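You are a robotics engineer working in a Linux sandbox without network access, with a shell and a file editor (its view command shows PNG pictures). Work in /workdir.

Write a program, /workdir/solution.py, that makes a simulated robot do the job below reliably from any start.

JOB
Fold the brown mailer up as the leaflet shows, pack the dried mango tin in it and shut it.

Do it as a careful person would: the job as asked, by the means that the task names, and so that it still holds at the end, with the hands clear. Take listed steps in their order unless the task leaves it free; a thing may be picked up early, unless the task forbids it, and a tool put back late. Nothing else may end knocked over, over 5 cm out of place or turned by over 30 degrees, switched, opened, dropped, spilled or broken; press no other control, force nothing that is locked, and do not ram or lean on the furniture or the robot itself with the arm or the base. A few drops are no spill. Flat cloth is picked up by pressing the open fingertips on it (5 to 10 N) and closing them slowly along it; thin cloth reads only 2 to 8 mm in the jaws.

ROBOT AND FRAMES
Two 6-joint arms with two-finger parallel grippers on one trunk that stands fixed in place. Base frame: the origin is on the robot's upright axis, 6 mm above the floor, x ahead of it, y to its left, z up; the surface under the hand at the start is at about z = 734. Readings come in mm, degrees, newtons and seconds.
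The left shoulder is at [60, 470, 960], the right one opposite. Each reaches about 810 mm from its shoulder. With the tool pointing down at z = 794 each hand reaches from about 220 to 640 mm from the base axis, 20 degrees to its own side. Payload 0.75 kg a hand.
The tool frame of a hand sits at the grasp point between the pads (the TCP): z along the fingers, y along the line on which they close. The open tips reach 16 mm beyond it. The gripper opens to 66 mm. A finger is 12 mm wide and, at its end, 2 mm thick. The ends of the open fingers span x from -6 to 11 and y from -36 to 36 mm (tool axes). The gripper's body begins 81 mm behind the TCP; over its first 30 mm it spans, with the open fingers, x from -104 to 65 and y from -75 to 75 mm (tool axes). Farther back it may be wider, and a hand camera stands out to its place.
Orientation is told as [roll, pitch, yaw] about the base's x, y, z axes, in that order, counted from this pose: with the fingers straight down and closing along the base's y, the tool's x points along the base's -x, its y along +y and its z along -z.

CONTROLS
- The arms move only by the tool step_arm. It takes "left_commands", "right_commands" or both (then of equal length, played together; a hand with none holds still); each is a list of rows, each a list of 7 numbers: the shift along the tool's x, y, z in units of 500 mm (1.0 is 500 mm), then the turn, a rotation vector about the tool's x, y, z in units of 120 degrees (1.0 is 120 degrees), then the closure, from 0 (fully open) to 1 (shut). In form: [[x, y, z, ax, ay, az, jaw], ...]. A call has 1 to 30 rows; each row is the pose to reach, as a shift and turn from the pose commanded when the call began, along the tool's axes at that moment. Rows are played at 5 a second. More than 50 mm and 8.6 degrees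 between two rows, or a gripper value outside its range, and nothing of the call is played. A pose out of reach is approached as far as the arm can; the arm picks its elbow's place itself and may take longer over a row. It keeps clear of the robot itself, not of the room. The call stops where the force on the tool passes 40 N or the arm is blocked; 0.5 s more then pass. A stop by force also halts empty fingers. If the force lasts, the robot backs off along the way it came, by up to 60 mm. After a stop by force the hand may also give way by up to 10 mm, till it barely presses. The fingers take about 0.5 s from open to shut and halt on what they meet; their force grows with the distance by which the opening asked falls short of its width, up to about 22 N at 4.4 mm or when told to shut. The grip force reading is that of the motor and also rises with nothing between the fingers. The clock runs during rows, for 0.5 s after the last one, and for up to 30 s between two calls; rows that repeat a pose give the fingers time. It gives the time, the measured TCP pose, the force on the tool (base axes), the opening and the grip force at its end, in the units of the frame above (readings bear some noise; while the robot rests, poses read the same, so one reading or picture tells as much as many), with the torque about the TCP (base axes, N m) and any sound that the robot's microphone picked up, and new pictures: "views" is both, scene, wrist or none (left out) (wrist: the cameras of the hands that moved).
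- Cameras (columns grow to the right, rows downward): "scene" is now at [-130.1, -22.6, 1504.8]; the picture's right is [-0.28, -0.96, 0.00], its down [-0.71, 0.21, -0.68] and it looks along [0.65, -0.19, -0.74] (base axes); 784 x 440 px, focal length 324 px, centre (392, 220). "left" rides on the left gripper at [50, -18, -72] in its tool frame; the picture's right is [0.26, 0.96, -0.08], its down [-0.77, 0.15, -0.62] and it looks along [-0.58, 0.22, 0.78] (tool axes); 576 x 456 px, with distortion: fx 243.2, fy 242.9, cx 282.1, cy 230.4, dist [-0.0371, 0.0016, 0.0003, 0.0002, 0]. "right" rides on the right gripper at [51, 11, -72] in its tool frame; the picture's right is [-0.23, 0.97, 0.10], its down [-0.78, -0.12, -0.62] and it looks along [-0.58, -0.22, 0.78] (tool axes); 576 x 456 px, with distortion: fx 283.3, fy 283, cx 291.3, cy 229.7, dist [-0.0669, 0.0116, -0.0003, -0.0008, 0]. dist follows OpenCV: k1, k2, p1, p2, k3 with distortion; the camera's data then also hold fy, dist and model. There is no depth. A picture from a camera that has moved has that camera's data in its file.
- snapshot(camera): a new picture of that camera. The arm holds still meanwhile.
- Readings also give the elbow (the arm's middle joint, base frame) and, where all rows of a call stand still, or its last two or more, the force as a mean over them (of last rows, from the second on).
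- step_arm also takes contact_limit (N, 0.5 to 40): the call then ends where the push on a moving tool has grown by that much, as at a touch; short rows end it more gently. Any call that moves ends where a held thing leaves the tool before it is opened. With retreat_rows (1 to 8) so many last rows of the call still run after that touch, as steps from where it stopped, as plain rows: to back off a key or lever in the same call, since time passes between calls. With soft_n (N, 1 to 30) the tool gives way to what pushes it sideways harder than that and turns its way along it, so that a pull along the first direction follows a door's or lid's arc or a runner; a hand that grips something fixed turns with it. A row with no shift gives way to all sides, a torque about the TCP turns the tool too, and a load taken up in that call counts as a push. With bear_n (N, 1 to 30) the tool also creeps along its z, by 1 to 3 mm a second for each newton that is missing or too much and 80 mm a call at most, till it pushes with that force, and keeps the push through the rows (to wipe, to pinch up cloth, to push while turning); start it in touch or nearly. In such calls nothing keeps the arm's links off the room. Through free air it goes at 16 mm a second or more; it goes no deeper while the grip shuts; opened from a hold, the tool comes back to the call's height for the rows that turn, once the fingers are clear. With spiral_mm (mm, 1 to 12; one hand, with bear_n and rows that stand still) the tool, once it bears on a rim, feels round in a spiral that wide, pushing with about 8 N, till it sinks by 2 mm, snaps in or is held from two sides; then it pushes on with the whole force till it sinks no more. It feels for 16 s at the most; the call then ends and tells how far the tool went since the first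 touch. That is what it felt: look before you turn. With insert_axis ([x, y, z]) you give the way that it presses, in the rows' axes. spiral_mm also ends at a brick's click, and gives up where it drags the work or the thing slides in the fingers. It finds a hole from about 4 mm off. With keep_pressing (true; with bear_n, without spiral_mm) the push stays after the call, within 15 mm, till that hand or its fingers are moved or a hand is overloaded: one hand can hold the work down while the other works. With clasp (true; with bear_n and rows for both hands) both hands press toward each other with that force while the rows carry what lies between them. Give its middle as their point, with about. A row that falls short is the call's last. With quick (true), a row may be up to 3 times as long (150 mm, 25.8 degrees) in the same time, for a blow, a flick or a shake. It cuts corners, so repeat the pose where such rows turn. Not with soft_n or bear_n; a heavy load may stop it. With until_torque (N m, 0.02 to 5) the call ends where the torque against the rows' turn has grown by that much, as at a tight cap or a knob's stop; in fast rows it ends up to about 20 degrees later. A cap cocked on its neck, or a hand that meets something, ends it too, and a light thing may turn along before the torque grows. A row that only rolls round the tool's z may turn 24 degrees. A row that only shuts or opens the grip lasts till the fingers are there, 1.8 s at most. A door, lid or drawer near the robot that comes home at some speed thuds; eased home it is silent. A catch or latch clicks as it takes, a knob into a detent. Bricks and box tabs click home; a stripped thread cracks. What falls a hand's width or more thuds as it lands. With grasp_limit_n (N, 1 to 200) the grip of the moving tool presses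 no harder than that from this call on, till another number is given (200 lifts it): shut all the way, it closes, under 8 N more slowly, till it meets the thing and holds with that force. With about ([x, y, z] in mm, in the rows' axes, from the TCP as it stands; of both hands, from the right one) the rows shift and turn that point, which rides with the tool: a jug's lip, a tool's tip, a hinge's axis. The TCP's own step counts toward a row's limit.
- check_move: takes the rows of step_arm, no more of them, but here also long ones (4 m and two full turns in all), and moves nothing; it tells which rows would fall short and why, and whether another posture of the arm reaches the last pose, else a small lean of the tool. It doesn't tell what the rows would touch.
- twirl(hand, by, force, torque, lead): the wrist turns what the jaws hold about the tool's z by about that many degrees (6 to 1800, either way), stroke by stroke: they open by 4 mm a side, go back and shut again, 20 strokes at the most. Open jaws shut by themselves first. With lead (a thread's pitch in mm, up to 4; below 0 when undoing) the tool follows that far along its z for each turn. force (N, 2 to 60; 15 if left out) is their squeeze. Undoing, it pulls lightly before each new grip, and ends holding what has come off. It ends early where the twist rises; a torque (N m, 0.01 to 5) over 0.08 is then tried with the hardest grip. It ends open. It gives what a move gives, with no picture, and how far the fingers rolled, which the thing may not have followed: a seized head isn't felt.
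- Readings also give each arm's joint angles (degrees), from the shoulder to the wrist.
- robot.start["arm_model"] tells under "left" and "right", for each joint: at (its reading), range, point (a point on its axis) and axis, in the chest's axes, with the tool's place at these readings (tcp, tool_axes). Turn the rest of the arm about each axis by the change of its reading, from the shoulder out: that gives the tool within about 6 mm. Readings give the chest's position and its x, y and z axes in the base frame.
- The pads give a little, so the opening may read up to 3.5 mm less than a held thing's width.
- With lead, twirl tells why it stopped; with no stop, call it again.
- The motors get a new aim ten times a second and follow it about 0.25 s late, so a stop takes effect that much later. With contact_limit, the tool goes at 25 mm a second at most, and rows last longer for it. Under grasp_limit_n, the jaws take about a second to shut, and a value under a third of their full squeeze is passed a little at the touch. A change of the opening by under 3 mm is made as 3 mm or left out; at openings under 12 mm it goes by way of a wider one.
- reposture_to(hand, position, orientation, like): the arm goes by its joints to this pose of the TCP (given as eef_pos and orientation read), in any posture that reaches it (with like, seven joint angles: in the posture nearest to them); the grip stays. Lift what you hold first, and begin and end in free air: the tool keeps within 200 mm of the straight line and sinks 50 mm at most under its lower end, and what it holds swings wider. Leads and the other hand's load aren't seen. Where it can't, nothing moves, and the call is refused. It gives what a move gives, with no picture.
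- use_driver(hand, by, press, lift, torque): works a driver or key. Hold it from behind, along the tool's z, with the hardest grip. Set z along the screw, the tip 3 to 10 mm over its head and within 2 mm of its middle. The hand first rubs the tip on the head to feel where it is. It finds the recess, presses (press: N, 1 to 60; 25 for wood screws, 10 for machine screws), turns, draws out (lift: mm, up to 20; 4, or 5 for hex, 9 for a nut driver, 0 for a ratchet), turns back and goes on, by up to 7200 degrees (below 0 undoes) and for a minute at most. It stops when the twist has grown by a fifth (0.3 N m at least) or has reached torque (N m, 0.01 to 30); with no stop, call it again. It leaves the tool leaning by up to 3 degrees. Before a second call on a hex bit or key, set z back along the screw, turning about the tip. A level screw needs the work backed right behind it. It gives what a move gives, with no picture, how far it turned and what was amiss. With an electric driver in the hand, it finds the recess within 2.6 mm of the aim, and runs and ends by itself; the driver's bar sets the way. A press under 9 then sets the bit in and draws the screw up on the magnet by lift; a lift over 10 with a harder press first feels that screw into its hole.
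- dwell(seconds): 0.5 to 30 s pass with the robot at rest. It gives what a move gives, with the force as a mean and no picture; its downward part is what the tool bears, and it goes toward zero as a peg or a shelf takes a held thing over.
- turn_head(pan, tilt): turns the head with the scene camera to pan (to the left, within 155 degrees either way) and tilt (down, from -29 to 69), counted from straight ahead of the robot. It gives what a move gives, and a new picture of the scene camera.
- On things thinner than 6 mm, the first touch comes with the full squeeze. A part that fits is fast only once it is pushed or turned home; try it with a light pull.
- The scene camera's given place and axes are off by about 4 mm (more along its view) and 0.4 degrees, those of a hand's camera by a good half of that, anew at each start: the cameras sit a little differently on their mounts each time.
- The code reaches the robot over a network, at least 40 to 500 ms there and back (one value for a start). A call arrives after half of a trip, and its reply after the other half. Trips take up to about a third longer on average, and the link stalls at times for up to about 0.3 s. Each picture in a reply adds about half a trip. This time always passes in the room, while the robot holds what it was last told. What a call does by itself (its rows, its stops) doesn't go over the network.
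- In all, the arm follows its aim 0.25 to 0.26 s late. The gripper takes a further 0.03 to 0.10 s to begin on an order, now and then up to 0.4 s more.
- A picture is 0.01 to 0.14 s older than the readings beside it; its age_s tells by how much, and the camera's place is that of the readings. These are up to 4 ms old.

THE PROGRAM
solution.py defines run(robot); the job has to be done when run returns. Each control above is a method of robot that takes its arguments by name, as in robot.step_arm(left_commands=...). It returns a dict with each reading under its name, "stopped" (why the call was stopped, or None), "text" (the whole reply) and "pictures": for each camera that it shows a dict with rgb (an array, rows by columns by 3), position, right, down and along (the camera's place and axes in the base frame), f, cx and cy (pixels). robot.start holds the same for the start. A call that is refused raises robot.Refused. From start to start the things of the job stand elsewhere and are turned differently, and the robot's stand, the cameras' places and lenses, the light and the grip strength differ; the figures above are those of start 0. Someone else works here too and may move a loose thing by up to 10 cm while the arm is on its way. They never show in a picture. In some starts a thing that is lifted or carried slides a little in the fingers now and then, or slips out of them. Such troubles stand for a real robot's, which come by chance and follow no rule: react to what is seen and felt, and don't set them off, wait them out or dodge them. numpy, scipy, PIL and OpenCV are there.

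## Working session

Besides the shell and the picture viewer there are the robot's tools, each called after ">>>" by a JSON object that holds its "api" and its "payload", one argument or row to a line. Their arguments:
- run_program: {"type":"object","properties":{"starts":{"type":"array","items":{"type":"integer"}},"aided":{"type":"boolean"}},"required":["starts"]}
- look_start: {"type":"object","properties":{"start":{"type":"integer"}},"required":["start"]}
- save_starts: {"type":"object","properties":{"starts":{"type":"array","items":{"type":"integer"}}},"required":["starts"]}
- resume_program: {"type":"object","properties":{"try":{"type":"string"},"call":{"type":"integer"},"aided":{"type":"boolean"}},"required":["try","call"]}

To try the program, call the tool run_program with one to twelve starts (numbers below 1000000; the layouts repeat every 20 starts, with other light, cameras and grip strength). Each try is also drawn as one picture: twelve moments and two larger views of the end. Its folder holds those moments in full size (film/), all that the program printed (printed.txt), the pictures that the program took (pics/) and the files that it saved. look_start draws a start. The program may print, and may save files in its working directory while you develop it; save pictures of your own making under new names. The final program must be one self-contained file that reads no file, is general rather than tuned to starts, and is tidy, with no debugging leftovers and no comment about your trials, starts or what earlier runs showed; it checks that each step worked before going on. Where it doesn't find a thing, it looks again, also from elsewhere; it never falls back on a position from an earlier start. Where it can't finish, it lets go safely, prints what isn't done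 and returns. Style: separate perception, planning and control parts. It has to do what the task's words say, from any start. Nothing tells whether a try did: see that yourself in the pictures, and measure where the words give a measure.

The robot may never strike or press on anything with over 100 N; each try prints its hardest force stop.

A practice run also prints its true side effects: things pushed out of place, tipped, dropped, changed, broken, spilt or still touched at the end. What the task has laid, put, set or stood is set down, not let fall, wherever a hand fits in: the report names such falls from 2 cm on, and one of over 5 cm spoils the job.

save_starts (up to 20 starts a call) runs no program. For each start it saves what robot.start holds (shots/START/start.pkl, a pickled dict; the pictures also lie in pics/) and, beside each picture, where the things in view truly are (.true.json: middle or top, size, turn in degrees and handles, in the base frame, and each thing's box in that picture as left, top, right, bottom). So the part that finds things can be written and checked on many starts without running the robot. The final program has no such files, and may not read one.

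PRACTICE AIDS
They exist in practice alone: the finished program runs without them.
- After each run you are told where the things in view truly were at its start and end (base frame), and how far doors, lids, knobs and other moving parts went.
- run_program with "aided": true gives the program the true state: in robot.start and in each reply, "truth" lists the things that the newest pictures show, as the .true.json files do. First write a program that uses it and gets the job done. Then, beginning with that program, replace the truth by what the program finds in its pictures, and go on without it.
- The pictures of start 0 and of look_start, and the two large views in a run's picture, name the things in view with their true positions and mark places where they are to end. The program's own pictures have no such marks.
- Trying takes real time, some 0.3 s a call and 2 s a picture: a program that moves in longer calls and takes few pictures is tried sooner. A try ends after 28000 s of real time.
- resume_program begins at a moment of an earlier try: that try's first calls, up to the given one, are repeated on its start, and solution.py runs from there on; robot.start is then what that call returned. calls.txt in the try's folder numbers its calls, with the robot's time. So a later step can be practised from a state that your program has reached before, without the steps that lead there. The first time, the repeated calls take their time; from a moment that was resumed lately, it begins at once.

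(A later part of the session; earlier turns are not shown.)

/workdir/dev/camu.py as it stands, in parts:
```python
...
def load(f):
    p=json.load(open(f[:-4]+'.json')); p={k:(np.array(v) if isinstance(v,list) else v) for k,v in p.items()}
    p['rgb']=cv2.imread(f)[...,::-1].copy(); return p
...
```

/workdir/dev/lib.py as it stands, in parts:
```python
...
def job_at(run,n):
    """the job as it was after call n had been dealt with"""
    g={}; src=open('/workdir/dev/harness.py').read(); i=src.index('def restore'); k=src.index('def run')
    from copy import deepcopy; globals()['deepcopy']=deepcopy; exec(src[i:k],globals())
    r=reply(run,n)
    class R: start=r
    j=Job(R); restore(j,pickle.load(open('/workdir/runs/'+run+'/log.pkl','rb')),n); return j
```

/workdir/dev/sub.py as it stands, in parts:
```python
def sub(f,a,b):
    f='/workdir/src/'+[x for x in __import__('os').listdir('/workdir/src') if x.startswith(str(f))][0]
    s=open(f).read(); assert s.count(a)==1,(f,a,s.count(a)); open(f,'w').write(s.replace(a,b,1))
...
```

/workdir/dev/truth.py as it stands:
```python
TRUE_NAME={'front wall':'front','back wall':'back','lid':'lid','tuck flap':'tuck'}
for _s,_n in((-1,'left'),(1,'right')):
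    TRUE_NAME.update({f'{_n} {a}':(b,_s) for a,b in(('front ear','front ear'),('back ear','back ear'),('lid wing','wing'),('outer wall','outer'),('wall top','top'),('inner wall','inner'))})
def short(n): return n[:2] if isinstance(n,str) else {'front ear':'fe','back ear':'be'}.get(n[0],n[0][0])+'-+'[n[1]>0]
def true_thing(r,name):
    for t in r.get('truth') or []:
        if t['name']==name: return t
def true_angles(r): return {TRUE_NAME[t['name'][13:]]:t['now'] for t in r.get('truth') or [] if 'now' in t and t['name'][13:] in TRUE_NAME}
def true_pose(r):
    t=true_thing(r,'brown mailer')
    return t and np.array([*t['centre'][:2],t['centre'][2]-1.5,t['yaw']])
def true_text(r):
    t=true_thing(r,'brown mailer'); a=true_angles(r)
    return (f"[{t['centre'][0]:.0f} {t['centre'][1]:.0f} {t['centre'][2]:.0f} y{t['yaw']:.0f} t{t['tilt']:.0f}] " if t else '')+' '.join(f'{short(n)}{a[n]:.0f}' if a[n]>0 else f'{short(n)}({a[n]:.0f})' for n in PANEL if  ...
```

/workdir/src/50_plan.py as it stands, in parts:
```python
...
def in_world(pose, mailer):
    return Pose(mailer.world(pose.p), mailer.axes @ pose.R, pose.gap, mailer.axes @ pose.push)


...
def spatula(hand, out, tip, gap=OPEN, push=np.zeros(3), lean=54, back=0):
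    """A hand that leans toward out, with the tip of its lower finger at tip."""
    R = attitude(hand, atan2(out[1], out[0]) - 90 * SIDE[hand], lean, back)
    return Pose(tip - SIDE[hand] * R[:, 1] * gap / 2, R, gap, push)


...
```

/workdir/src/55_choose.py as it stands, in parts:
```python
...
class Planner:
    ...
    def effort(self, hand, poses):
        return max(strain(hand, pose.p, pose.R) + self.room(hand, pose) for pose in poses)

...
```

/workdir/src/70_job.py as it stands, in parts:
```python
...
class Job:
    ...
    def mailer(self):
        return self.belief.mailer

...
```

```bash
cd /workdir && cat src/70_job.py; cat dev/e_back.py; cat dev/mk.sh
```

```text
# ======================================================================================
# The job
# ======================================================================================
class Job:
    def __init__(self, robot):
        self.robot, self.belief = robot, Belief()
        self.arms, self.eyes, self.plan = Arms(robot, self.belief), Eyes(self.belief), Planner(self.belief)

    @property
    def mailer(self):
        return self.belief.mailer

    def look(self):
        return self.eyes.track(self.arms.pictures())

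    def hand_at(self, direction):
        """The hand on the side to which this direction of the mailer points."""
        return 'left' if (self.mailer.axes @ direction)[1] > 0 else 'right'

    def travel(self, goals):
        routes = {}
        for hand, goal in goals.items():
            other = OTHER[hand]
            obstacles = [body(other, goals.get(other, self.arms.aim(other))), self.plan.tin_points(), self.mailer.surface()]
            poses = self.plan.route(hand, self.arms.aim(hand), goal, np.vstack(obstacles))
            routes[hand] = [(self.arms.joints(hand, pose), pose.gap) for pose in poses]
        self.arms.swing(routes)

    def follow(self, paths, **options):
        """Move along paths that are given in the mailer's frame."""
        mailer = self.mailer
        self.arms.move({hand: [in_world(pose, mailer) for pose in path] for hand, path in paths.items()}, **options)

    def approach(self, poses):
        before = self.mailer
        self.travel({hand: in_world(pose, before) for hand, pose in poses.items()})
        self.look()
        if norm((self.mailer.state - before.state)[:4] * [1, 1, 0, 3]) > 20:
            raise Setback('the mailer has been moved')

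    def touch_down(self, poses):
        self.approach({hand: shifted(pose, HOVER * Z) for hand, pose in poses.items()})
        self.arms.land({hand: in_world(pose, self.mailer) for hand, pose in poses.items()})
        self.follow({hand: [pose._replace(push=pose.push / 2), pose] for hand, pose in poses.items()})

    def lift_off(self, hands, height=HOVER):
        self.arms.move({hand: [shifted(self.arms.aim(hand), rise * Z) for rise in (2, height)] for hand in hands})

    def stand_back(self, focus):
        self.travel({hand: watch_pose(hand, self.mailer.world(focus) * [1, .7, 1]) for hand in HANDS})
        return self.look()

    def survey(self):
        for hand in HANDS:
            find_fingers(View(hand, self.robot.start, self.belief), self.belief, self.robot.start)
        self.travel({hand: rest_pose(hand) for hand in HANDS})
        self.robot.turn_head(pan=0, tilt=52)
        self.eyes.survey(self.arms.pictures())
        self.crosswise = self.plan.station(self.mailer, (0, 180), (0, 65, 0), crosswise_trials)
        walled = self.mailer.bent({'front': 88, 'back': 88, 'lid': -25, 'tuck': 60})
        self.lengthwise = self.plan.station(walled, (-90,), (0, 0, 0), lengthwise_trials)

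    def locate_tin(self, reply):
        self.belief.tin = None
        self.belief.tin = find_tin(self.eyes.views(reply), self.belief.x[2], self.belief.site.free)
        if self.belief.tin is None:
            raise Setback('the tin is not to be seen')

    def pick_tin(self, hand, flip, lean):
        place = self.belief.tin
        self.travel({hand: shifted(tin_grip(hand, place + flip * Z, self.belief.x[2], lean), 50 * Z)})
        for _ in range(3):
            self.locate_tin(self.arms.pictures())
            miss = self.belief.tin - place
            miss[2] = wrap(miss[2], 180)
            if norm(miss) > 30:
                raise Setback('the tin has been moved')
            self.belief.tin = place = place + miss
            grip = tin_grip(hand, place + flip * Z, self.belief.x[2], lean)
            self.arms.move({hand: [shifted(grip, 40 * Z)]})
            if norm(miss) < 4:
                break
        self.arms.move({hand: [grip]}, stride=8)
        if self.arms.actual(hand).p[2] > grip.p[2] + 8:
            raise Setback('a finger came down on the tin')
        self.arms.move({hand: [grip._replace(gap=0)]}, pause=2)
        if not 50 < self.arms.actual(hand).gap < 60:
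            raise Setback('the tin is not in the fingers')

    def park_tin(self):
        trials = [(hand, in_world(pose, state)) for state, poses in ((self.crosswise, crosswise_trials), (self.lengthwise, lengthwise_trials))
                  for hand, pose in poses(state)]
        place = self.plan.parking([self.mailer, self.crosswise, self.lengthwise], trials, self.lengthwise.state[[0, 1, 3]])
        if place is None:
            return
        _, hand, flip, lean = self.plan.tin_grips([self.belief.tin, place])
        self.pick_tin(hand, flip, lean)
        down = tin_grip(hand, place + flip * Z, self.belief.x[2], lean)._replace(gap=0)
        self.arms.move({hand: [shifted(self.arms.aim(hand), 16 * Z)]})
        self.arms.move({hand: [shifted(down, 16 * Z)]}, stride=20)
        self.arms.move({hand: [down._replace(push=-6 * Z)]}, stride=6)
        self.arms.move({hand: [down._replace(gap=OPEN)]}, pause=2)
        self.belief.tin = place
        self.arms.move({hand: [shifted(self.arms.aim(hand), 50 * Z)]}, stride=12)

    def drag_blank(self):
        goal = self.crosswise
        for _ in range(8):
            miss = self.mailer.world(BLANK_MIDDLE) - goal.world(BLANK_MIDDLE)
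            if norm(miss / [15, 30, 999]) < 1 and abs(wrap(self.mailer.yaw - goal.yaw)) < 6:
                return
            spots, states = self.plan.drag(goal)
            own = self.mailer.unplaced()
            self.touch_down({hand: Pose(spot, self.mailer.axes.T @ drag_pose(hand, own, spot).R, 0, -12 * Z)
                             for hand, spot in spots.items()})
            self.arms.move(drag_paths(spots, [self.mailer.placed(*state.origin[:2], state.yaw) for state in states]), stride=15)
            self.belief.reset([0, 1, 3], states[-1].state[[0, 1, 3]], [8, 8, 4])
            self.lift_off(spots)
            self.stand_back(BLANK_MIDDLE)

    def work(self, hand, path, holder, **options):
        self.follow({hand: path, OTHER[hand]: braced(holder, path)}, **options)

    def prise(self, name, point, normal, angle, spots):
        """With the other hand holding the blank down, bend a flat flap so that it stays off the table."""
        hand = self.hand_at(normal)
        for attempt, (lean, force) in enumerate(((12, 6), (18, 8), (54, 7), (8, 10))):
            slide, lift, leave = prise_paths(hand, name, point, normal, angle, lean, force)
            holder = self.plan.holder(OTHER[hand], spots, [self.mailer], slide + lift[-1:])
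            self.touch_down({hand: slide[0]} if attempt else {hand: slide[0], OTHER[hand]: holder})
            for path, stride in ((slide[1:], 3), (lift, 10), (leave, 25)):
                self.work(hand, path, holder, stride=stride)
            self.belief.expect({name: 10}, 8)
            self.belief.loosen(2, 1)
            self.look()
            if self.mailer[name] > 5:
                return holder
        raise Setback('the flap does not come off the table')

    def lift_lid(self):
        self.prise('back', (0, 266.3), Y, 44, [(0, 10)])
        self.lift_off(HANDS)

    def crease_tuck(self):
        flat = self.mailer.bent({'back': 0, 'lid': 0})
        hinge = Hinge(flat, 'tuck', 0)
        hand = self.hand_at(Y)
        fold = fold_path(hand, hinge, 33, 25, 125)
        holder = self.plan.holder(OTHER[hand], [(0, 165)], [flat.bent({'tuck': 125})], fold[::2])
        self.approach({hand: spatula(hand, Y, hinge.at(65, 15)), OTHER[hand]: shifted(holder, 50 * Z)})
        self.follow({hand: [spatula(hand, Y, hinge.at(radius, 0) + 7 * Z) for radius in (60, 32)]}, stride=12)
        self.follow({OTHER[hand]: [shifted(holder, 0), holder]}, stride=10)
        self.work(hand, fold, holder, stride=12)
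        self.work(hand, [spatula(hand, Y, hinge.at(33, 80, 2)), spatula(hand, Y, hinge.at(70, 25))], holder)
        self.lift_off([OTHER[hand]], 50)
        self.belief.expect({'tuck': 62}, 40)
        self.belief.expect({'back': 10, 'lid': 0}, 6)
        self.belief.loosen(3, 1.5)
        self.stand_back(BLANK_MIDDLE)

    def lift_front(self):
        side = int(np.sign(self.mailer.axes[0, 0]))
        holder = self.prise(('front ear', side), (131 * side, -97.3), np.array([.45 * side, -.89, 0]), 35, [(75 * side, 15)])
        hand = self.hand_at(-Y)
        for pose in corner_path(hand, side):
            self.work(hand, [pose], holder, stride=8)
        self.lift_off([OTHER[hand]])
        self.belief.expect({'front': 10, ('front ear', side): 15}, 10)

    def raise_front(self):
        hinge = Hinge(self.mailer, 'front', 28)
        hand = self.hand_at(-Y)
        fold = fold_path(hand, hinge, 38, 45, 160)
        entry = [spatula(hand, -Y, hinge.at(radius, 0) + 2.5 * Z) for radius in (68, 46)] + fold_path(hand, hinge, 45, 12, 26)
        holder = self.plan.holder(OTHER[hand], [(28, 18)], [self.mailer.bent({'front': a}) for a in (90, 125, 160)], fold[::2])
        self.travel({hand: in_world(shifted(entry[0], 12 * Z), self.mailer)})
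        self.touch_down({OTHER[hand]: holder})
        for pose in entry + fold:
            self.work(hand, [pose], holder, stride=12)
        self.belief.expect({'front': 160}, 3)
        self.lift_off([OTHER[hand]])


def crosswise_trials(mailer):
    back = 'left' if mailer.axes[1, 1] > 0 else 'right'
    return [(back, spatula(back, Y, np.array([0, v, 2]))) for v in (278, 20)] + [
        (OTHER[back], spatula(OTHER[back], -Y, np.array([0, v, 2]))) for v in (-122, -20)] + [
        (OTHER[back], Pose(np.array([0, 160, 4]), attitude(OTHER[back], -mailer.yaw, 40)))]


def lengthwise_trials(mailer):
    return [(hand, spatula(hand, -SIDE[hand] * X, np.array([-SIDE[hand] * u, v, z]), gap, lean=lean, back=back))
            for hand in HANDS for u, v, z, gap, lean, back in (
                (214, 0, 2, OPEN, 54, 0), (125, -70, 15, 0, 45, 0), (55, 40, 15, 0, 50, 0), (90, -15, 20, 0, 0, 15))]


def drag_paths(spots, states):
    """Each hand presses on its spot, pulls along against the table's friction and keeps the blank taut."""
    paths, middle = {}, np.mean(list(spots.values()), 0)
    for hand, spot in spots.items():
        paths[hand] = [drag_pose(hand, b, spot)._replace(
            push=4 * unit(b.world(spot) - a.world(spot)) + b.axes @ unit(spot - middle) * 1.5 - 12 * Z)
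            for a, b in zip(states, states[1:])]
    return paths


def main(j):
    Tap.verbose=1; j.lift_front(); j.raise_front(); Tap.verbose=2
    self=j
    if true_angles(TAP.last)['front']<100: return
    front, back = Hinge(self.mailer, 'front', 28), Hinge(self.mailer, 'back', 14)
    a, b = self.hand_at(front.out), self.hand_at(back.out)
    path=chain_path(b,self.mailer,range(10,65,9))
    self.travel({b: in_world(shifted(path[0],25*Z), self.mailer)})
    self.follow({b:path},stride=15)
    for r, angle in ((110, 90), (75, 92), (42, 90)):
        self.follow({b: [spatula(b, back.out, back.at(r, angle), AJAR,back.radial(angle+90)*back.torque/r)]}, stride=15)
    fold = fold_path(b, back, 42, 100, 160)
    for pose in fold:
        self.follow({b: [pose]}, stride=12)
    self.arms.pictures()
    self.follow({b: [spatula(b, back.out, back.at(38, 110, 3), AJAR), spatula(b, back.out, back.at(60, 35), AJAR), spatula(b, back.out, back.at(130, 20), AJAR)]})
    self.follow({a: [spatula(a, front.out, front.at(38, 110, 3), AJAR), spatula(a, front.out, front.at(70, 45), AJAR)]})
    self.belief.expect({'front': 88, 'back': 88, 'lid': -20}, 15)
    self.belief.expect({'tuck': 60}, 10)
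    self.belief.loosen(3, 1.5)
    self.stand_back(0 * X)
#!/bin/bash
# usage: mk.sh [run call] < experiment
cd /workdir/dev; (cat ../src/*.py truth.py harness.py; if [ -n "$1" ]; then echo "RESUME=('$1',$2)"; else echo RESUME=None; fi; cat -) > ../solution.py; python3 -c "exec(open('../solution.py').read())"
```

```bash
cd /workdir && cat src/40_belief.py src/47_eyes.py
```

```text
# ======================================================================================
# Perception: one Gaussian belief over the mailer and the errors of arms and cameras
# ======================================================================================
FIELD_NODES = grid([220, 400, 580], [-100, 80, 260, 440], [740, 920, 1100])
N_TOOL = 15 + 3 * len(FIELD_NODES) + 6


def error_basis(hand, q):
    """How the true fingertip pose differs from the read one: a known part, and a matrix for the unknowns."""
    chain = Chain(hand, q)
    by_joint = np.hstack([chain.levers * RAD, chain.axes]).T
    shift = np.eye(6)[:, :3]
    by_stand = np.hstack([np.cross(np.eye(3), chain.tip - SHOULDER[hand]) * RAD, np.eye(3)]).T
    by_length = shift @ np.stack([chain.upper[:, 2], chain.fore[:, 2], chain.R[:, 2]], 1)
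    field = unit(np.exp(-(norm(chain.tip * [1, SIDE[hand], 1] - FIELD_NODES, axis=1) / 200) ** 2))
    basis = np.hstack([by_joint * [.4, .15, .15, 1.6, 1.6, 2.5], by_stand * .15, by_length * 2, shift * 3,
                       np.kron(shift, field) * 2.8, np.diag([.9, .9, .9, .3, .3, .3])])
    wrist_load = -np.cross(chain.axes[4], chain.R @ [-.059, 0, .76])[2]
    return -.45 * wrist_load * by_joint[:, 4], basis


class Belief:
    def __init__(self):
        sizes = [('mailer', N_MAILER), ('scene', 6)] + [(hand, N_TOOL) for hand in HANDS]
        sizes += [((hand, 'mount'), 6) for hand in HANDS]
        ends = np.cumsum([size for _, size in sizes])
        self.part = {name: np.arange(end - size, end) for (name, size), end in zip(sizes, ends)}
        self.x, self.P = np.zeros(ends[-1]), np.eye(ends[-1])
        self.last_tip = {hand: np.zeros(3) for hand in HANDS}
        self.site = self.tin = None

    @property
    def mailer(self):
        return Mailer(self.x)

    def doubt(self, name):
        return np.sqrt(self.P[crease(name), crease(name)])

    def reset(self, index, value, spread):
        self.x[index] = value
        self.P[index, :] = self.P[:, index] = 0
        self.P[index, index] = np.square(spread)

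    def expect(self, angles, spread):
        """These creases have been worked on and should now stand about so."""
        self.reset([crease(name) for name in angles], list(angles.values()), spread)

    def loosen(self, shift, yaw):
        """The mailer may have slid by about this much."""
        self.P[[0, 1, 3], [0, 1, 3]] += np.square([shift, shift, yaw])

    def arm_error(self, hand, q):
        known, basis = error_basis(hand, q)
        return known + basis @ self.x[self.part[hand]]

    def true_pose(self, hand, q):
        chain, error = Chain(hand, q), self.arm_error(hand, q)
        return chain.tip + error[:3], turn(error[3:]) @ chain.R

    def arrive(self, hand, q):
        """The part of an arm's error that holds only nearby fades as the hand travels."""
        tip, local = Chain(hand, q).tip, self.part[hand][-6:]
        kept = .9 * np.exp(-.5 * (norm(tip - self.last_tip[hand]) / 60) ** 2)
        self.last_tip[hand] = tip
        self.x[local] *= kept
        self.P[local, :] *= kept
        self.P[:, local] *= kept
        self.P[local, local] += 1 - kept ** 2

    def camera_error(self, name, position, q):
        """The shift and turn of a camera as a known part plus a matrix times x, and the point of turning."""
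        matrix = np.zeros((6, len(self.x)))
        if name == 'scene':
            matrix[:, self.part[name]] = np.diag([5, 5, 5, .45, .45, .45])
            return np.zeros(6), matrix, position
        chain = Chain(name, q)
        known, matrix[:, self.part[name]] = error_basis(name, q)
        lever = np.cross(chain.R.T, chain.tip - position).T * RAD
        matrix[:, self.part[name, 'mount']] = np.block([[chain.R * 2.6, lever * .25], [0 * chain.R, chain.R * .25]])
        return known, matrix, chain.tip

    def absorb(self, H, information, pull):
        """Take in a measurement of H @ x, given by its information matrix and the pull of its residuals."""
        PH = self.P @ H.T
        gain = PH @ np.linalg.inv(np.eye(len(H)) + information @ H @ PH)
        self.x += gain @ pull
        self.P -= gain @ information @ PH.T
        self.P = (self.P + self.P.T) / 2

    def touch(self, hand, q, height):
        """The fingertips are known to be this high over the table."""
        self.arrive(hand, q)
        H = np.zeros((1, len(self.x)))
        H[0, 2], H[0, self.part[hand]] = -1, error_basis(hand, q)[1][2]
        miss = height - (self.true_pose(hand, q)[0][2] - self.x[2])
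        self.absorb(H, np.eye(1), np.array([miss]))


def sample(image, pixels):
    pixels = np.clip(pixels, -9, 9999).astype(np.float32).reshape((-1,) + pixels.shape[-2:])
    return cv2.remap(image, pixels[..., 0], pixels[..., 1], cv2.INTER_LINEAR, borderMode=cv2.BORDER_REPLICATE)


def slopes(image, blur):
    image = cv2.GaussianBlur(image, (0, 0), blur)
    return np.dstack([cv2.Sobel(image, -1, 1, 0), cv2.Sobel(image, -1, 0, 1)]) / 8


class View:
    """One picture, its camera as the belief corrects it, and what of the robot may be in the way."""

    def __init__(self, name, reply, belief):
        self.name, self.data = name, reply['pictures'][name]
        self.rgb = self.data['rgb'].astype(np.float32)
        self.size = np.array(self.rgb.shape[1::-1])
        self.white = np.percentile(self.rgb[::4, ::4, :2].mean(2), 97)
        self.logs = logs = np.log(self.rgb + .15 * self.white)
        self.fields = {}
        self.redness, self.lightness = logs[..., 0] - logs[..., 1], logs[..., :2].mean(2)
        joints = {hand: read_joints(reply, hand) for hand in HANDS}
        self.known, self.matrix, self.pivot = belief.camera_error(name, np.array(self.data['position']),
                                                                  joints.get(name))
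        self.correct(self.known + self.matrix @ belief.x)
        self.solids = [(np.zeros(3), np.eye(3), DECK)]
        if belief.tin is not None:
            self.solids.append((np.r_[belief.tin[:2], belief.x[2]], about(Z, belief.tin[2]), TIN_BOX))
        for hand, q in joints.items():
            boxes, chain = hand_boxes(hand, reply[hand + '_width']), Chain(hand, q)
            boxes = boxes[:8] + [[-2], [2]] if hand == name else boxes + [[-4], [4]]
            self.solids.append((*belief.true_pose(hand, q), boxes))
            if hand != name:
                self.solids.append((chain.elbow, chain.fore, np.array([[[-35, -45, -30], [35, 45, 300]]])))

    def correct(self, error):
        R = turn(error[3:])
        self.eye = self.pivot + R @ (self.data['position'] - self.pivot) + error[:3]
        self.axes = R @ np.stack([self.data[key] for key in ('right', 'down', 'along')], 1)

    def project(self, points):
        data, local = self.data, (points - self.eye) @ self.axes
        depth = np.maximum(local[..., 2], .5 * norm(local[..., :2], axis=-1) + 1e-6)
        x, y = local[..., 0] / depth, local[..., 1] / depth
        k1, k2, p1, p2, k3 = data.get('dist', np.zeros(5))
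        r = x * x + y * y
        swell = 1 + r * (k1 + r * (k2 + r * k3)) + 2 * (p1 * y + p2 * x)
        return np.stack([(x * swell + p2 * r) * data['f'] + data['cx'],
                         (y * swell + p1 * r) * data.get('fy', data['f']) + data['cy']], -1)

    def inside(self, pixels):
        return ((pixels > 3) & (pixels < self.size - 4)).all(-1)

    def sees(self, points):
        seen = self.inside(self.project(points))
        for p, R, boxes in self.solids:
            seen[seen] = ~box_hides((self.eye - p) @ R, (points[seen] - p) @ R, boxes)
        return seen

    def edge_strength(self, pixels, normals, rim, blur, contrast=1):
        """0 to 1: a fall in redness across the mailer's rim, a change in lightness across its other edges."""
        if blur not in self.fields:
            self.fields[blur] = np.dstack([slopes(self.redness, blur) / -.10, slopes(self.lightness, blur) / .15])
            self.fields[blur] *= 2.5 * np.hypot(blur, 1)
        field = sample(self.fields[blur], pixels).reshape(pixels.shape[:-1] + (4,))
        slope = np.where(rim[..., None], field[..., :2], field[..., 2:])
        across = dot(slope, normals)
        across = np.where(rim, np.maximum(across, 0), abs(across))
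        return np.tanh(across / contrast) * (across ** 2 / (dot(slope, slope) + 1e-6)) ** 2 * self.inside(pixels)


class Edges:
    """The edges of the mailer that one view should show."""

    def __init__(self, view, mailer, chosen=slice(None)):
        panels = EDGE_PANEL[chosen]
        points, faces = mailer.locate(panels, EDGE_POINT[chosen]), mailer.R[panels][:, :, 2]
        outward = apply(mailer.R[panels], EDGE_NORMAL[chosen])
        along, rays = np.cross(faces, outward), unit(points - view.eye)
        aside = unit(np.cross(along, rays))
        aside *= np.sign(dot(aside, outward))[:, None]
        points = points + faces * np.sign(dot(faces, aside))[:, None] * CARD / 2
        seen = view.sees(points) & (abs(dot(along, rays)) < .95)
        panels, points, along, aside, faces = (part[seen] for part in (panels, points, along, aside, faces))
        distance = norm(points - view.eye, axis=1)
        pixel = distance[:, None] / view.data['f']
        near, behind = mailer.cast(view.eye, unit(points + aside * .5 - view.eye))
        far, _ = mailer.cast(view.eye, unit(points + aside * (1.5 + 2 * pixel) - view.eye))
        rim = np.isinf(near) & np.isinf(far)
        step = np.isfinite(near) & (near > distance - 5) & (abs(dot(mailer.R[behind][:, :, 2], faces)) < .9)
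        keep = rim | step
        self.panels, self.points, self.rim = panels[keep], points[keep], rim[keep]
        self.pixels = view.project(self.points)
        flow = view.project(self.points[:, None] + np.eye(3)) - self.pixels[:, None]
        self.normals = unit(np.einsum('ni,nij->nj', along[keep], flow))[:, ::-1] * [1, -1]
        self.normals *= np.sign(dot(self.normals, np.einsum('ni,nij->nj', aside[keep], flow)))[:, None]
        self.gain = apply(flow, self.normals)

    def jacobian(self, view, mailer):
        """How far each edge moves across itself, in pixels, with the mailer's state and the camera's error."""
        every = np.arange(len(PANELS))
        axes, pivots = apply(mailer.R, AXES), mailer.locate(every, PIVOTS)
        axes[0] = Z
        bends = dot(np.cross(axes, self.points[:, None] - pivots), self.gain[:, None]) * MOVED_BY[self.panels]
        return (np.hstack([self.gain, bends * RAD]),
                -np.hstack([self.gain, np.cross(self.points - view.pivot, self.gain) * RAD]))

    def search(self, view, reach):
        """For each edge, where across it the picture's three best edges within reach lie, and their strength."""
        steps = np.arange(-reach.max() - 1, reach.max() + 1.1, .5 if reach.max() < 9 else 1)
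        pixels = self.pixels[:, None] + steps[:, None] * self.normals[:, None]
        strength = view.edge_strength(pixels, self.normals[:, None], self.rim[:, None], 1.)
        a, b, c = strength[:, :-2], strength[:, 1:-1], strength[:, 2:]
        places = steps[1:-1] + (steps[1] - steps[0]) * np.clip(.5 * (a - c) / np.minimum(a - 2 * b + c, -1e-9), -1, 1)
        peaks = b * ((b >= a) & (b > c) & (b > .3) & (abs(places) <= reach[:, None]))
        best = np.argsort(-peaks, 1)[:, :3]
        return np.take_along_axis(places, best, 1), np.take_along_axis(peaks, best, 1)


class Fit:
    """Brings the mailer's state and the cameras' errors into line with the pictures of one moment."""

    def __init__(self, belief, views):
        self.belief, self.views = belief, views
        self.H = np.vstack([np.eye(len(belief.x))[:N_MAILER]] + [view.matrix for view in views])
        self.consult()
        self.y = self.prior.copy()
        self.information, self.quality = np.zeros_like(self.spread), 0.

    def consult(self):
        """Take the prior from the belief; panels beyond a vaguely known crease are left out of the fit."""
        belief = self.belief
        self.prior = self.H @ belief.x + np.concatenate([np.zeros(N_MAILER)] + [view.known for view in self.views])
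        self.spread = self.H @ belief.P @ self.H.T
        self.vague = [name for name in list(PANEL)[1:] if belief.doubt(name) > 5]
        self.chosen = ~MOVED_BY[:, [PANEL[name] for name in self.vague]].any(1)[EDGE_PANEL]

    def arrange(self):
        for view, error in zip(self.views, self.y[N_MAILER:].reshape(-1, 6)):
            view.correct(error)
        return Mailer(self.y)

    def slide(self, shifts, yaws, blur, views):
        """Move the mailer to the best of a grid of places."""
        mailer, moves = self.arrange(), grid(shifts, shifts, [0])
        scores = np.zeros((len(yaws), len(moves)))
        for view, (k, yaw) in product(views, enumerate(yaws)):
            edges = Edges(view, mailer.placed(*mailer.origin[:2], mailer.yaw + yaw), np.flatnonzero(self.chosen)[::2])
            rim = edges.rim
            if rim.any():
                pixels = view.project(edges.points[rim] + moves[:, None])
                width = max(1., round(blur * np.median(norm(edges.gain[rim], axis=1))))
                scores[k] += (view.edge_strength(pixels, edges.normals[rim], rim[rim], width) - .15).sum(1)
        k, i = np.unravel_index(scores.argmax(), scores.shape)
        self.y[:4] += np.r_[moves[i], yaws[k]]
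        return scores[k, i]

    def scan(self, name, angles):
        """Set one crease to the angle at which the pictures show its panel's edges best."""
        mailer, scores = self.arrange(), np.zeros(len(angles))
        for view, (k, angle) in product(self.views, enumerate(angles)):
            edges = Edges(view, mailer.bent({name: angle}), EDGE_PANEL == PANEL[name])
            if len(edges.points):
                scores[k] += (edges.search(view, 1 + norm(edges.gain, axis=1))[1][:, 0] - .3).sum()
        self.y[crease(name)] = angles[scores.argmax()]
        return scores

    def refine(self, scales=(1, .6, .35, .2, .1, 0, 0)):
        stiffness = np.linalg.inv(self.spread)
        for scale in scales:
            mailer, parts = self.arrange(), []
            for k, view in enumerate(self.views):
                edges = Edges(view, mailer, self.chosen)
                if len(edges.points):
                    J = np.zeros((len(edges.points), len(self.y)))
                    J[:, :N_MAILER], J[:, N_MAILER + 6 * k:N_MAILER + 6 * k + 6] = edges.jacobian(view, mailer)
                    noise = np.hypot(.4, np.where(edges.rim, .4, 1.) * norm(edges.gain, axis=1))
                    slack = scale * np.minimum(np.sqrt(dot(J @ self.spread, J)), 16)
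                    parts.append((J, noise, slack, edges.rim, edges.panels,
                                  *edges.search(view, 2.5 * (slack + noise) + 1)))
            if not parts:
                return
            J, noise, slack, rim, panels, places, strength = (np.concatenate(part) for part in zip(*parts))
            step, rows = np.zeros(len(self.y)), np.arange(len(J))
            for narrowing in (1.5, 1, .7, .5, .4):
                width = 1.5 * noise + narrowing * slack
                fitness = strength / (1 + ((places - (J @ step)[:, None]) / width[:, None]) ** 2) ** 2
                pick = fitness.argmax(1)
                weight = fitness[rows, pick] * np.where(rim, .25, .1) / (noise ** 2 + (.1 * slack) ** 2)
                self.information = (J.T * weight) @ J
                step = np.linalg.solve(self.information + stiffness,
                                       (J.T * weight) @ places[rows, pick] - stiffness @ (self.y - self.prior))
            self.y += step
        found = fitness[rows, pick] > .12
        self.quality = found[rim].sum() / (rim.sum() + 5)
        self.support = {name: (found[panels == k].sum(), (panels == k).sum()) for name, k in PANEL.items()}
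        self.arrange()

    def measure_creases(self):
        for name in self.vague:
            reach = 2.5 * self.belief.doubt(name)
            angles = self.y[crease(name)] + np.arange(-reach, reach + 1, 2.)
            self.scan(name, angles[(angles > (-70 if name == 'lid' else -3)) & (angles < 112)])
            self.belief.expect({name: self.y[crease(name)]}, 2.5)
        self.consult()
        self.refine((.5, .2, 0, 0))

    def commit(self):
        pull = (self.information + np.linalg.inv(self.spread)) @ (self.y - self.prior)
        self.belief.absorb(self.H, self.information, pull)


class Eyes:
    """Keeps the belief up to date from the pictures of all three cameras."""

    def __init__(self, belief):
        self.belief = belief

    def views(self, reply):
        for hand in HANDS:
            self.belief.arrive(hand, read_joints(reply, hand))
        return [View(name, reply, self.belief) for name in ('scene',) + HANDS]

    def survey(self, reply):
        """Find the flat blank, the table, the leaflet and the tin with nothing known before."""
        belief, views = self.belief, self.views(reply)
        x, y, yaw = find_blank(views[0], TABLE_HEIGHT)
        creases = np.zeros(N_MAILER - 4)
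        belief.reset(belief.part['mailer'], np.r_[x, y, TABLE_HEIGHT, yaw, creases], np.r_[12, 10, 14, 3, creases + .3])
        for chosen in (views[:1], views):
            fit = Fit(belief, chosen)
            fit.refine()
            if fit.quality < .45:
                raise Setback('the flat mailer is not to be seen')
            fit.commit()
        belief.site = Site(views, belief.mailer)
        belief.tin = find_tin(views, belief.x[2], belief.site.free)

    def track(self, reply):
        """Find the mailer again, near where it was or else farther off, and measure the creases in doubt."""
        belief, views = self.belief, self.views(reply)
        fit = Fit(belief, views)
        fit.refine()
        for reach, yaw, step in ((30, 12, 3), (120, 42, 6)):
            if fit.quality > .6:
                break
            belief.loosen(reach / 2, yaw / 2)
            other = Fit(belief, views)
            other.slide(np.arange(-reach, reach + 1, step), np.arange(-yaw, yaw + 1, step / 2), step * .6, views)
            other.refine((.6, .35, .2, .1, 0, 0))
            fit = other
        if fit.quality < .45:
            raise Setback('the mailer is not where it should be')
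        if fit.vague:
            fit.measure_creases()
        fit.commit()
        return fit
```

```bash
cd /workdir && cat dev/harness.py dev/truth.py dev/sub.py dev/last.sh dev/lib.py; ls dev
```

```text
# ---------------- development harness (not part of the final program)
import pickle,os,sys,traceback,time
from copy import deepcopy
class Tap:
    verbose=False
    def __init__(s,robot,n=0): s._r=robot; s.start=robot.start; s.Refused=robot.Refused; s.n=n; s.log={}; s.keep(robot.start); s.job=None
    def keep(s,r): s.last=r; s.log[s.n]={**{k:v for k,v in r.items() if k not in('pictures','arm_model')},'v2':1,'pics':list(r.get('pictures') or [])}
    def snap(s):
        j=s.job
        if j:
            b=dict(j.belief.__dict__); b['P']=b['P'].copy(); b['x']=b['x'].copy(); b['last_tip']=dict(b['last_tip']); b['site']=b['site'] and b['site'].__dict__
            s.log[s.n]['state']=(b,{h:deepcopy(d.__dict__) for h,d in j.arms.drives.items()},{k:(('M',v.state) if isinstance(v,Mailer) else ('V',deepcopy(v))) for k,v in j.__dict__.items() if k not in('robot','belief','arms','eyes','plan')})
    def __getattr__(s,name):
        def f(**k):
            s.snap(); quiet=k.get('views')
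            if Tap.verbose==2 and name=='step_arm' and not quiet: k['views']='scene'
            r=getattr(s._r,name)(**k); s.n+=1; s.keep(r); s.log[s.n]['call']=(name,k)
            for l in r['text'].split('\n'):
                if any(w in l for w in('sound','heard','leant','out of reach','stopped','click')): print('   !',s.n,l[:170])
            if Tap.verbose and name=='step_arm' and not quiet:
                j=s.job; m=j.mailer
                def one(h):
                    p,R=j.belief.true_pose(h,read_joints(r,h)); w=r[h+'_width']; I=lambda v:','.join(str(int(round(x))) for x in v)
                    return f"{h[0]}({I(m.local(p+SIDE[h]*R[:,1]*w/2))})w{w:.0f} F({I(np.array(r[h+'_wrist_force'])@m.axes)})"
                note(*[one(h) for h in HANDS if h+'_commands' in k and (r[h+'_width']>1 or OTHER[h]+'_commands' not in k)])
            return r
        return f
TAP=None
def note(*a):
    print(f"#{TAP.n} {TAP.last['time']:.0f}s",*a,'|',true_text(TAP.last))
def belief_text(m): return f"[{m.origin[0]:.0f} {m.origin[1]:.0f} {m.origin[2]+1.5:.0f} y{wrap(m.yaw):.0f}] "+' '.join(f'{short(n)}{m[n]:.0f}' if m[n]>0 else f'{short(n)}({m[n]:.0f})' for n in list(PANEL)[1:] if abs(m[n])>2)
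_track=Eyes.track
def _tr(self,*a,**k):
    try: f=_track(self,*a,**k)
    except Setback as e: note('LOOK FAILED',e); raise
    note(f'look q{f.quality:.2f}',belief_text(self.belief.mailer)); return f
Eyes.track=_tr
def restore(j,log,n):
    b,_,o=log[n]['state']; d=log[n-(0 if 'v2' in log[n] else 1)]['state'][1]; j.belief.__dict__.update(deepcopy(b))
    if b['site']: j.belief.site=Site.__new__(Site); j.belief.site.__dict__.update(b['site'])
    for h in HANDS:
        j.arms.drives[h].__dict__.update(d[h])
        if log[n]['stopped'] and 'v2' not in log[n]: j.arms.drives[h].anchor(log[n])
    for k,(t,v) in o.items(): setattr(j,k,Mailer(v) if t=='M' else v)
def run(robot):
    global TAP
    np.set_printoptions(suppress=True,precision=1,linewidth=200)
    TAP=Tap(robot,RESUME[1] if RESUME else 0)
    try:
        j=TAP.job=Job(TAP)
        if RESUME: restore(j,pickle.load(open(f'/workdir/runs/{RESUME[0]}/log.pkl','rb')),RESUME[1])
        main(j)
    except Exception: print(''.join(l+'\n' for l in traceback.format_exc().split('\n')[4:] if '^^' not in l))
    TAP.snap(); pickle.dump(TAP.log,open('log.pkl','wb')); print(' '*2500)
TRUE_NAME={'front wall':'front','back wall':'back','lid':'lid','tuck flap':'tuck'}
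for _s,_n in((-1,'left'),(1,'right')):
    TRUE_NAME.update({f'{_n} {a}':(b,_s) for a,b in(('front ear','front ear'),('back ear','back ear'),('lid wing','wing'),('outer wall','outer'),('wall top','top'),('inner wall','inner'))})
def short(n): return n[:2] if isinstance(n,str) else {'front ear':'fe','back ear':'be'}.get(n[0],n[0][0])+'-+'[n[1]>0]
def true_thing(r,name):
    for t in r.get('truth') or []:
        if t['name']==name: return t
def true_angles(r): return {TRUE_NAME[t['name'][13:]]:t['now'] for t in r.get('truth') or [] if 'now' in t and t['name'][13:] in TRUE_NAME}
def true_pose(r):
    t=true_thing(r,'brown mailer')
    return t and np.array([*t['centre'][:2],t['centre'][2]-1.5,t['yaw']])
def true_text(r):
    t=true_thing(r,'brown mailer'); a=true_angles(r)
    return (f"[{t['centre'][0]:.0f} {t['centre'][1]:.0f} {t['centre'][2]:.0f} y{t['yaw']:.0f} t{t['tilt']:.0f}] " if t else '')+' '.join(f'{short(n)}{a[n]:.0f}' if a[n]>0 else f'{short(n)}({a[n]:.0f})' for n in PANEL if n in a and abs(a[n])>2)
def sub(f,a,b):
    f='/workdir/src/'+[x for x in __import__('os').listdir('/workdir/src') if x.startswith(str(f))][0]
    s=open(f).read(); assert s.count(a)==1,(f,a,s.count(a)); open(f,'w').write(s.replace(a,b,1))
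def redef(f,head,new):
    """replace the def/class that starts with head (incl. its indentation)"""
    import re
    f='/workdir/src/'+[x for x in __import__('os').listdir('/workdir/src') if x.startswith(str(f))][0]
    L=open(f).read().split('\n'); I=[i for i,l in enumerate(L) if l.startswith(head)]; assert len(I)==1,(head,I); i=I[0]
    ind=len(head)-len(head.lstrip()); j=i+1
    while j<len(L) and (not L[j].strip() or len(L[j])-len(L[j].lstrip())>ind): j+=1
    while not L[j-1].strip(): j-=1
    if not new:
        while j<len(L) and not L[j].strip(): j+=1
    open(f,'w').write('\n'.join(L[:i]+(new.strip('\n').split('\n') if new else [])+L[j:]))
#!/bin/bash
d=$(ls -d /workdir/runs/* | tail -${1:-1} | head -1); echo $d; grep -v '^ *$' $d/printed.txt | cut -c1-${2:-200}
# loads the sources for offline work
import glob,pickle,json,sys,os,time
for _f in sorted(glob.glob('/workdir/src/*.py')): exec(compile(open(_f).read(),_f,'exec'))
np.set_printoptions(suppress=True,precision=2,linewidth=200)
exec(open('/workdir/dev/truth.py').read())
def overlay(view,mailer,scale=1):
    im=np.clip(view.rgb[...,::-1]*230/view.white,0,255).astype('u1').copy(); e=Edges(view,mailer)
    im=cv2.resize(im,None,fx=scale,fy=scale,interpolation=cv2.INTER_CUBIC)
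    for p,r in zip(e.pixels,e.rim): cv2.circle(im,tuple(np.round((p+.5)*scale-.5).astype(int)),1,(255,0,0) if r else (0,0,255),-1)
    return im if view.name=='scene' else im[::-1,::-1].copy()
def tile(ims,cols,out='/tmp/m.png',scale=1,names=None):
    ims=[cv2.resize(i,None,fx=scale,fy=scale,interpolation=cv2.INTER_AREA) for i in ims]
    H=max(i.shape[0] for i in ims);W=max(i.shape[1] for i in ims); M=np.zeros((-(-len(ims)//cols)*H,cols*W,3),'u1')
    for k,i in enumerate(ims):
        if names: cv2.putText(i,str(names[k]),(3,14),0,.5,(0,0,255),1)
        M[k//cols*H:k//cols*H+i.shape[0],k%cols*W:k%cols*W+i.shape[1]]=i
    cv2.imwrite(out,M)
def shot(i):
    s=pickle.load(open(f'/workdir/shots/{i}/start.pkl','rb')); t=json.load(open(f'/workdir/shots/{i}/pics/000_scene.true.json'))
    s['truth']=t if isinstance(t,list) else t['things']; return s
def loadpic(f):
    p=json.load(open(f[:-4]+'.json')); p={k:(np.array(v) if isinstance(v,list) else v) for k,v in p.items()}
    p['rgb']=cv2.imread(f)[...,::-1].copy(); return p
@lru_cache(4)
def runlog(run): return pickle.load(open('/workdir/runs/'+run+'/log.pkl','rb'))
def reply(run,n):
    d='/workdir/runs/'+run; L=runlog(run); r=dict(L[n]); r['pictures']={c:loadpic(sorted(glob.glob(f'{d}/pics/*_{c}.png'),key=lambda f:int(os.path.basename(f).split('_')[0]))[-sum(c in L[k]['pics'] for k in L if k>=n)]) for c in r['pics']}; return r
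def job_at(run,n):
    """the job as it was after call n had been dealt with"""
    g={}; src=open('/workdir/dev/harness.py').read(); i=src.index('def restore'); k=src.index('def run')
    from copy import deepcopy; globals()['deepcopy']=deepcopy; exec(src[i:k],globals())
    r=reply(run,n)
    class R: start=r
    j=Job(R); restore(j,pickle.load(open('/workdir/runs/'+run+'/log.pkl','rb')),n); return j
base0.py
camu.py
crop.py
ctl0.py
e_back.py
exp0.py
fits.pkl
harness.py
kin0.py
last.sh
lib.py
meanimg.py
mk.sh
model0.py
mont.py
outline.py
st.py
sub.py
survey.py
t1.py
t10.py
t11.py
t12.py
t2.py
t3.py
t4.py
t5.py
t6.py
t7.py
t8.py
t9.py
tr.py
truth.py
```

View /workdir/start0/pics/000_scene.png

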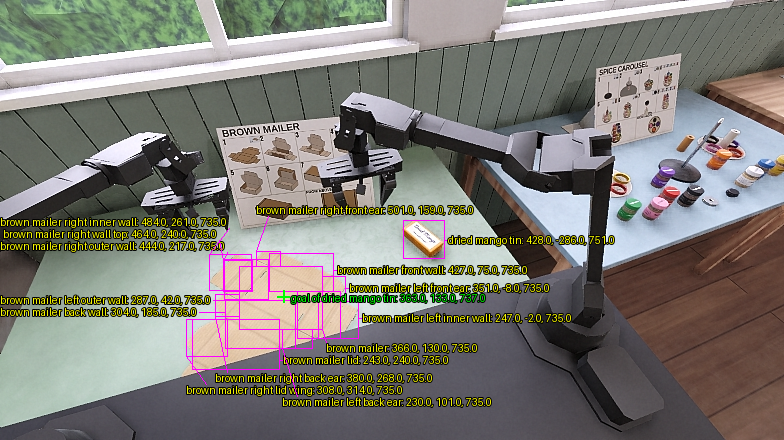

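```bash
cd /workdir && ls runs | tail -5; ls runs/040_start0; grep -v '^ *$' runs/040_start0/printed.txt | cut -c1-180 | tail -40; python3 - <<'E'
import json
t=json.load(open('/workdir/shots/0/pics/000_scene.true.json'))
t=t if isinstance(t,list) else t['things']
for x in t[:8]: print(x)
E
```

```text
039_start0
040_start0
041_start0
042_start0
043_start0
calls.txt
film
film.png
log.pkl
pics
printed.txt
solution.py
#50 114s l[-4 196 33]e[-4 -11 -2]w4F[-2 5 7] r[-1 166 3]e[-1 1 -1]w0F[5 3 14] | [399 -46 736 y13 t1] tu128
#51 116s l[3 260 62]e[3 60 30]w66F[3 -3 -6] r[-1 166 3]e[-1 1 -1]w0F[-4 -2 21] | [399 -46 736 y13 t1] tu65
#52 118s r[0 164 51]e[0 -1 47]w0F[7 7 -5] | [399 -46 735 y12 t0] ba5 li4 tu65
#53 122s l[-45 268 151]e[-45 5 93]w66F[-1 1 -4] r[-130 -122 153]e[-130 -287 99]w66F[6 4 -2] | [399 -46 735 y12 t0] ba5 li4 tu65
#54 123s look q0.84 [391 -49 736 y12] ba8 tu67 | [399 -46 735 y12 t0] ba5 li4 tu65
#55 127s l[3 132 43]e[48 -135 -108]w0F[-2 5 2] r[28 -105 46]e[159 16 -104]w66F[-6 0 2] | [399 -46 735 y12 t0] ba5 li4 tu65
#56 128s look q0.82 [392 -49 736 y12] ba8 tu67 | [399 -46 735 y12 t0] ba5 li4 tu65
#57 130s l[1 133 4]e[2 2 -41]w0F[-5 9 14] | [400 -47 736 y13 t1] tu65
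#58 132s r[28 -73 35]e[2 36 -10]w66F[-5 -1 2] | [400 -48 736 y13 t1] tu65
#59 136s l[30 20 5]e[30 -110 1]w0F[-2 4 26] | [400 -48 735 y12 t0] ba5 li4
#60 138s l[30 20 5]e[2 2 1]w0F[-2 5 22] r[27 -60 52]e[-1 14 17]w66F[0 1 -4] | [400 -48 735 y12 t0] ba5 li4
#61 139s l[30 20 5]e[2 2 1]w0F[-4 12 21] r[24 -52 57]e[-4 20 15]w66F[0 0 -4] | [400 -48 735 y12 t0] ba5 li4
#62 140s l[30 20 5]e[2 2 1]w0F[-1 8 19] r[21 -43 62]e[-7 25 12]w66F[2 1 -4] | [400 -49 735 y12 t0] ba5 li4
#63 141s l[30 20 4]e[2 2 0]w0F[0 5 13] r[18 -33 66]e[-10 30 9]w66F[0 1 -5] | [401 -49 735 y12 t0] ba5 li4
#64 142s l[30 20 4]e[2 2 0]w0F[-4 11 15] r[18 -24 69]e[-10 31 7]w66F[-1 1 -5] | [401 -49 735 y12 t0] ba5 li4
#65 143s l[30 20 4]e[2 2 0]w0F[-1 7 14] r[15 -15 68]e[-13 31 3]w66F[-6 -2 2] | [401 -49 735 y12 t0] ba5 li4
#66 144s l[30 20 4]e[2 2 0]w0F[1 1 12] r[15 -25 40]e[-13 12 -27]w6F[-6 -2 3] | [401 -49 735 y12 t0] ba5 li4
#67 146s l[30 19 5]e[2 1 1]w0F[2 -1 13] r[15 -19 35]e[-13 28 -5]w6F[-4 -1 3] | [401 -49 735 y12 t0] ba5 li4
#68 147s l[30 19 5]e[2 1 1]w0F[1 1 16] r[17 -14 29]e[-11 24 -8]w6F[-5 -2 3] | [401 -49 735 y12 t0] ba5 li4
#69 148s l[30 20 5]e[2 2 1]w0F[0 3 17] r[17 -13 20]e[-11 18 -12]w6F[-5 -3 3] | [401 -49 735 y12 t0] ba5 li4
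#70 149s l[30 20 5]e[2 2 1]w0F[0 1 18] r[19 -13 12]e[-9 12 -15]w6F[-6 -2 3] | [401 -49 735 y12 t0] ba5 li4
#71 151s l[31 19 28]e[3 1 24]w0F[4 -8 -4] | [401 -49 735 y12 t0] ba5 li4
#72 157s l[16 252 53]e[-12 234 24]w66F[1 0 3] | [401 -49 735 y12 t0] ba5 li4 tu65
#73 159s l[16 206 11]e[2 -44 -43]w6F[-4 4 4] | [401 -56 735 y12 t0] ba5 li4 tu65
#74 161s l[15 180 79]e[1 -25 68]w5F[0 0 -5] | [400 -62 739 y11 t4] fr3 ba18 li12 tu65
#75 162s l[15 147 112]e[1 -34 36]w5F[1 1 -6] | [401 -69 739 y11 t4] fr4 ba28 li19 tu65
#76 164s l[15 103 126]e[1 -42 16]w5F[-3 8 1] | [402 -82 739 y11 t3] fr3 ba41 li21 tu65
#77 166s l[15 56 112]e[1 -43 -13]w5F[-4 7 2] | [403 -117 737 y11 t2] fr2 ba46 li18 tu65
#78 168s l[14 48 78]e[0 -7 -36]w5F[-4 7 3] | [403 -120 736 y11 t1] ba43 li16 tu65
#79 169s l[11 49 49]e[-3 1 -29]w5F[1 1 2] | [404 -121 736 y11 t1] ba37 li14 tu65
#80 170s l[9 48 44]e[-5 -7 -1]w5F[-3 7 3] | [404 -121 736 y11 t1] ba37 li14 tu65
#81 172s l[9 41 40]e[-5 -9 -5]w5F[-3 7 4] | [404 -124 735 y11 t0] ba38 li15 tu68
#82 173s l[12 34 39]e[-2 -7 -5]w5F[-4 10 6] | [406 -127 735 y11 t0] ba36 li18 tu72
#83 174s l[16 28 32]e[1 -5 -7]w5F[-4 14 9] | [412 -135 735 y11 t0] ba29 li27 tu71
#84 175s l[17 24 22]e[3 -2 -12]w5F[-3 11 8] | [415 -143 736 y12 t0] ba17 li40 tu71
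#85 176s l[17 21 12]e[3 1 -15]w6F[-4 10 8] | [418 -152 736 y12 t1] ba10 li43 tu74
#87 180s l[17 175 48]e[3 159 29]w6F[3 -5 -6] | [414 -148 737 y12 t2] ba12 li20 tu65
#88 182s r[30 -104 53]e[2 -84 35]w6F[7 2 -5] | [413 -149 735 y12 t0] ba14 li19 tu65
#89 186s l[-40 229 152]e[-55 52 104]w66F[0 0 -4] r[-126 -161 152]e[-154 -57 99]w66F[6 2 -2] | [413 -149 735 y12 t0] ba14 li19 tu65
#90 187s look q0.25 [407 -153 736 y12] fr57 ba79 li(-4) tu83 | [413 -149 735 y12 t0] ba14 li19 tu65
{'name': 'brown mailer', 'centre': [366.0, 130.0, 735.0], 'size': [181.0, 113.0, 3.0], 'yaw': 48.0, 'tilt': 0, 'foot_top_z': [734.0, 737.0], 'box': [239, 266, 322, 329]}
{'name': 'dried mango tin', 'centre': [428.0, -286.0, 751.0], 'size': [120.0, 56.0, 34.0], 'yaw': -156.0, 'tilt': 0, 'foot_top_z': [734.0, 768.0], 'box': [403, 220, 444, 258]}
{'name': 'brown mailer inside', 'top': [363.0, 133.0, 737.0], 'size': [137.0, 86.0], 'yaw': 48.0}
{'name': 'brown mailer right outer wall', 'centre': [444.0, 217.0, 735.0], 'moves': 'turns', 'axis': [0.74, -0.67, 0.0], 'pivot': [426.0, 197.0, 735.0], 'now': -0.0, 'shut_open': [90.0, 0.0], 'box': [224, 259, 268, 299]}
{'name': 'brown mailer right wall top', 'centre': [464.0, 240.0, 735.0], 'moves': 'turns', 'axis': [0.74, -0.67, 0.0], 'pivot': [462.0, 237.0, 735.0], 'now': 0.0, 'shut_open': [90.0, 0.0], 'box': [223, 260, 252, 291]}
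{'name': 'brown mailer right back ear', 'centre': [380.0, 268.0, 735.0], 'handles': [[396.0, 280.0, 735.0]], 'moves': 'turns', 'axis': [0.74, -0.67, 0.0], 'pivot': [362.0, 251.0, 735.0], 'now': 0.0, 'shut_open': [90.0, 0.0], 'box': [215, 294, 239, 316]}
{'name': 'brown mailer right inner wall', 'centre': [484.0, 261.0, 735.0], 'handles': [[496.0, 275.0, 735.0]], 'moves': 'turns', 'axis': [0.74, -0.67, 0.0], 'pivot': [466.0, 242.0, 735.0], 'now': 0.0, 'shut_open': [90.0, 0.0], 'box': [209, 254, 251, 290]}
{'name': 'brown mailer right front ear', 'centre': [501.0, 159.0, 735.0], 'handles': [[511.0, 176.0, 735.0]], 'moves': 'turns', 'axis': [0.74, -0.67, 0.0], 'pivot': [486.0, 139.0, 735.0], 'now': -0.0, 'shut_open': [90.0, 0.0], 'box': [256, 251, 280, 266]}
```

```bash
cd /workdir && cat > /tmp/a.py <<'E'
exec(open('/workdir/dev/lib.py').read())
j=job_at('040_start0',54); m=j.mailer
for side in (1,-1):
  for head in (np.array([.45*side,-.89,0]),-Y):
    for lean in (12,18,54):
      print(side,head,lean,[round(j.plan.effort('right',[in_world(spatula('right',head,np.array([135*side,-105,2]),lean=lean,back=b),m)])) for b in (0,10,20)])
for k in range(6):
  n={0:21,1:32,2:30,3:21,4:29,5:23}[k]
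  j=job_at(f'036_start{k}',n); print(k,j.mailer.state[:4],j.crosswise.state[:4],j.lengthwise.state[:4],j.belief.tin)
E
python3 /tmp/a.py
```

```text
1 [ 0.45 -0.89  0.  ] 12 [3139, 1178, 443]
1 [ 0.45 -0.89  0.  ] 18 [3686, 1431, 631]
1 [ 0.45 -0.89  0.  ] 54 [12605, 6664, 3092]
1 [-0. -1. -0.] 12 [2731, 1440, 443]
1 [-0. -1. -0.] 18 [2799, 1605, 619]
1 [-0. -1. -0.] 54 [2921, 1585, 879]
-1 [-0.45 -0.89  0.  ] 12 [0, 0, 0]
-1 [-0.45 -0.89  0.  ] 18 [1, 71, 3]
-1 [-0.45 -0.89  0.  ] 54 [0, 233, 2333]
-1 [-0. -1. -0.] 12 [0, 6, 110]
-1 [-0. -1. -0.] 18 [0, 39, 302]
-1 [-0. -1. -0.] 54 [0, 0, 0]
0 [394.25 -44.07 734.85  13.38] [379.05 -64.37 735.74   8.  ] [370.     0.   735.74 -90.  ] [ 505.   -375.     24.31]
1 [376.94  73.44 736.44 176.06] [370.    65.   737.49 180.  ] [370.     0.   737.49 -90.  ] [ 505.   -275.     15.83]
2 [ 413.01   63.77  749.63 -177.38] [410.    65.   750.39 180.  ] [370.     0.   750.39 -90.  ] [ 555.  -250.    12.6]
3 [405.87 -51.67 737.53   4.15] [390.   -65.   738.27   0.  ] [370.     0.   738.27 -90.  ] [ 580.   -275.   -127.81]
4 [414.99 -63.24 740.14  -3.55] [410.   -65.   740.75   0.  ] [410.   -25.   740.75 -90.  ] [ 255.   -375.     31.85]
5 [413.73 -56.45 744.73  -3.35] [410.   -65.   744.48   0.  ] [370.     0.   744.48 -90.  ] [ 580.   -275.     -0.89]
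```

```bash
cd /workdir && python3 - <<'E'
exec(open('/workdir/dev/sub.py').read())
sub(70,"side = int(np.sign(self.mailer.axes[0, 0]))","side = -int(np.sign(self.mailer.axes[0, 0]))")
E
dev/mk.sh 040_start0 54 < dev/e_back.py
```

```text
(no output)
```

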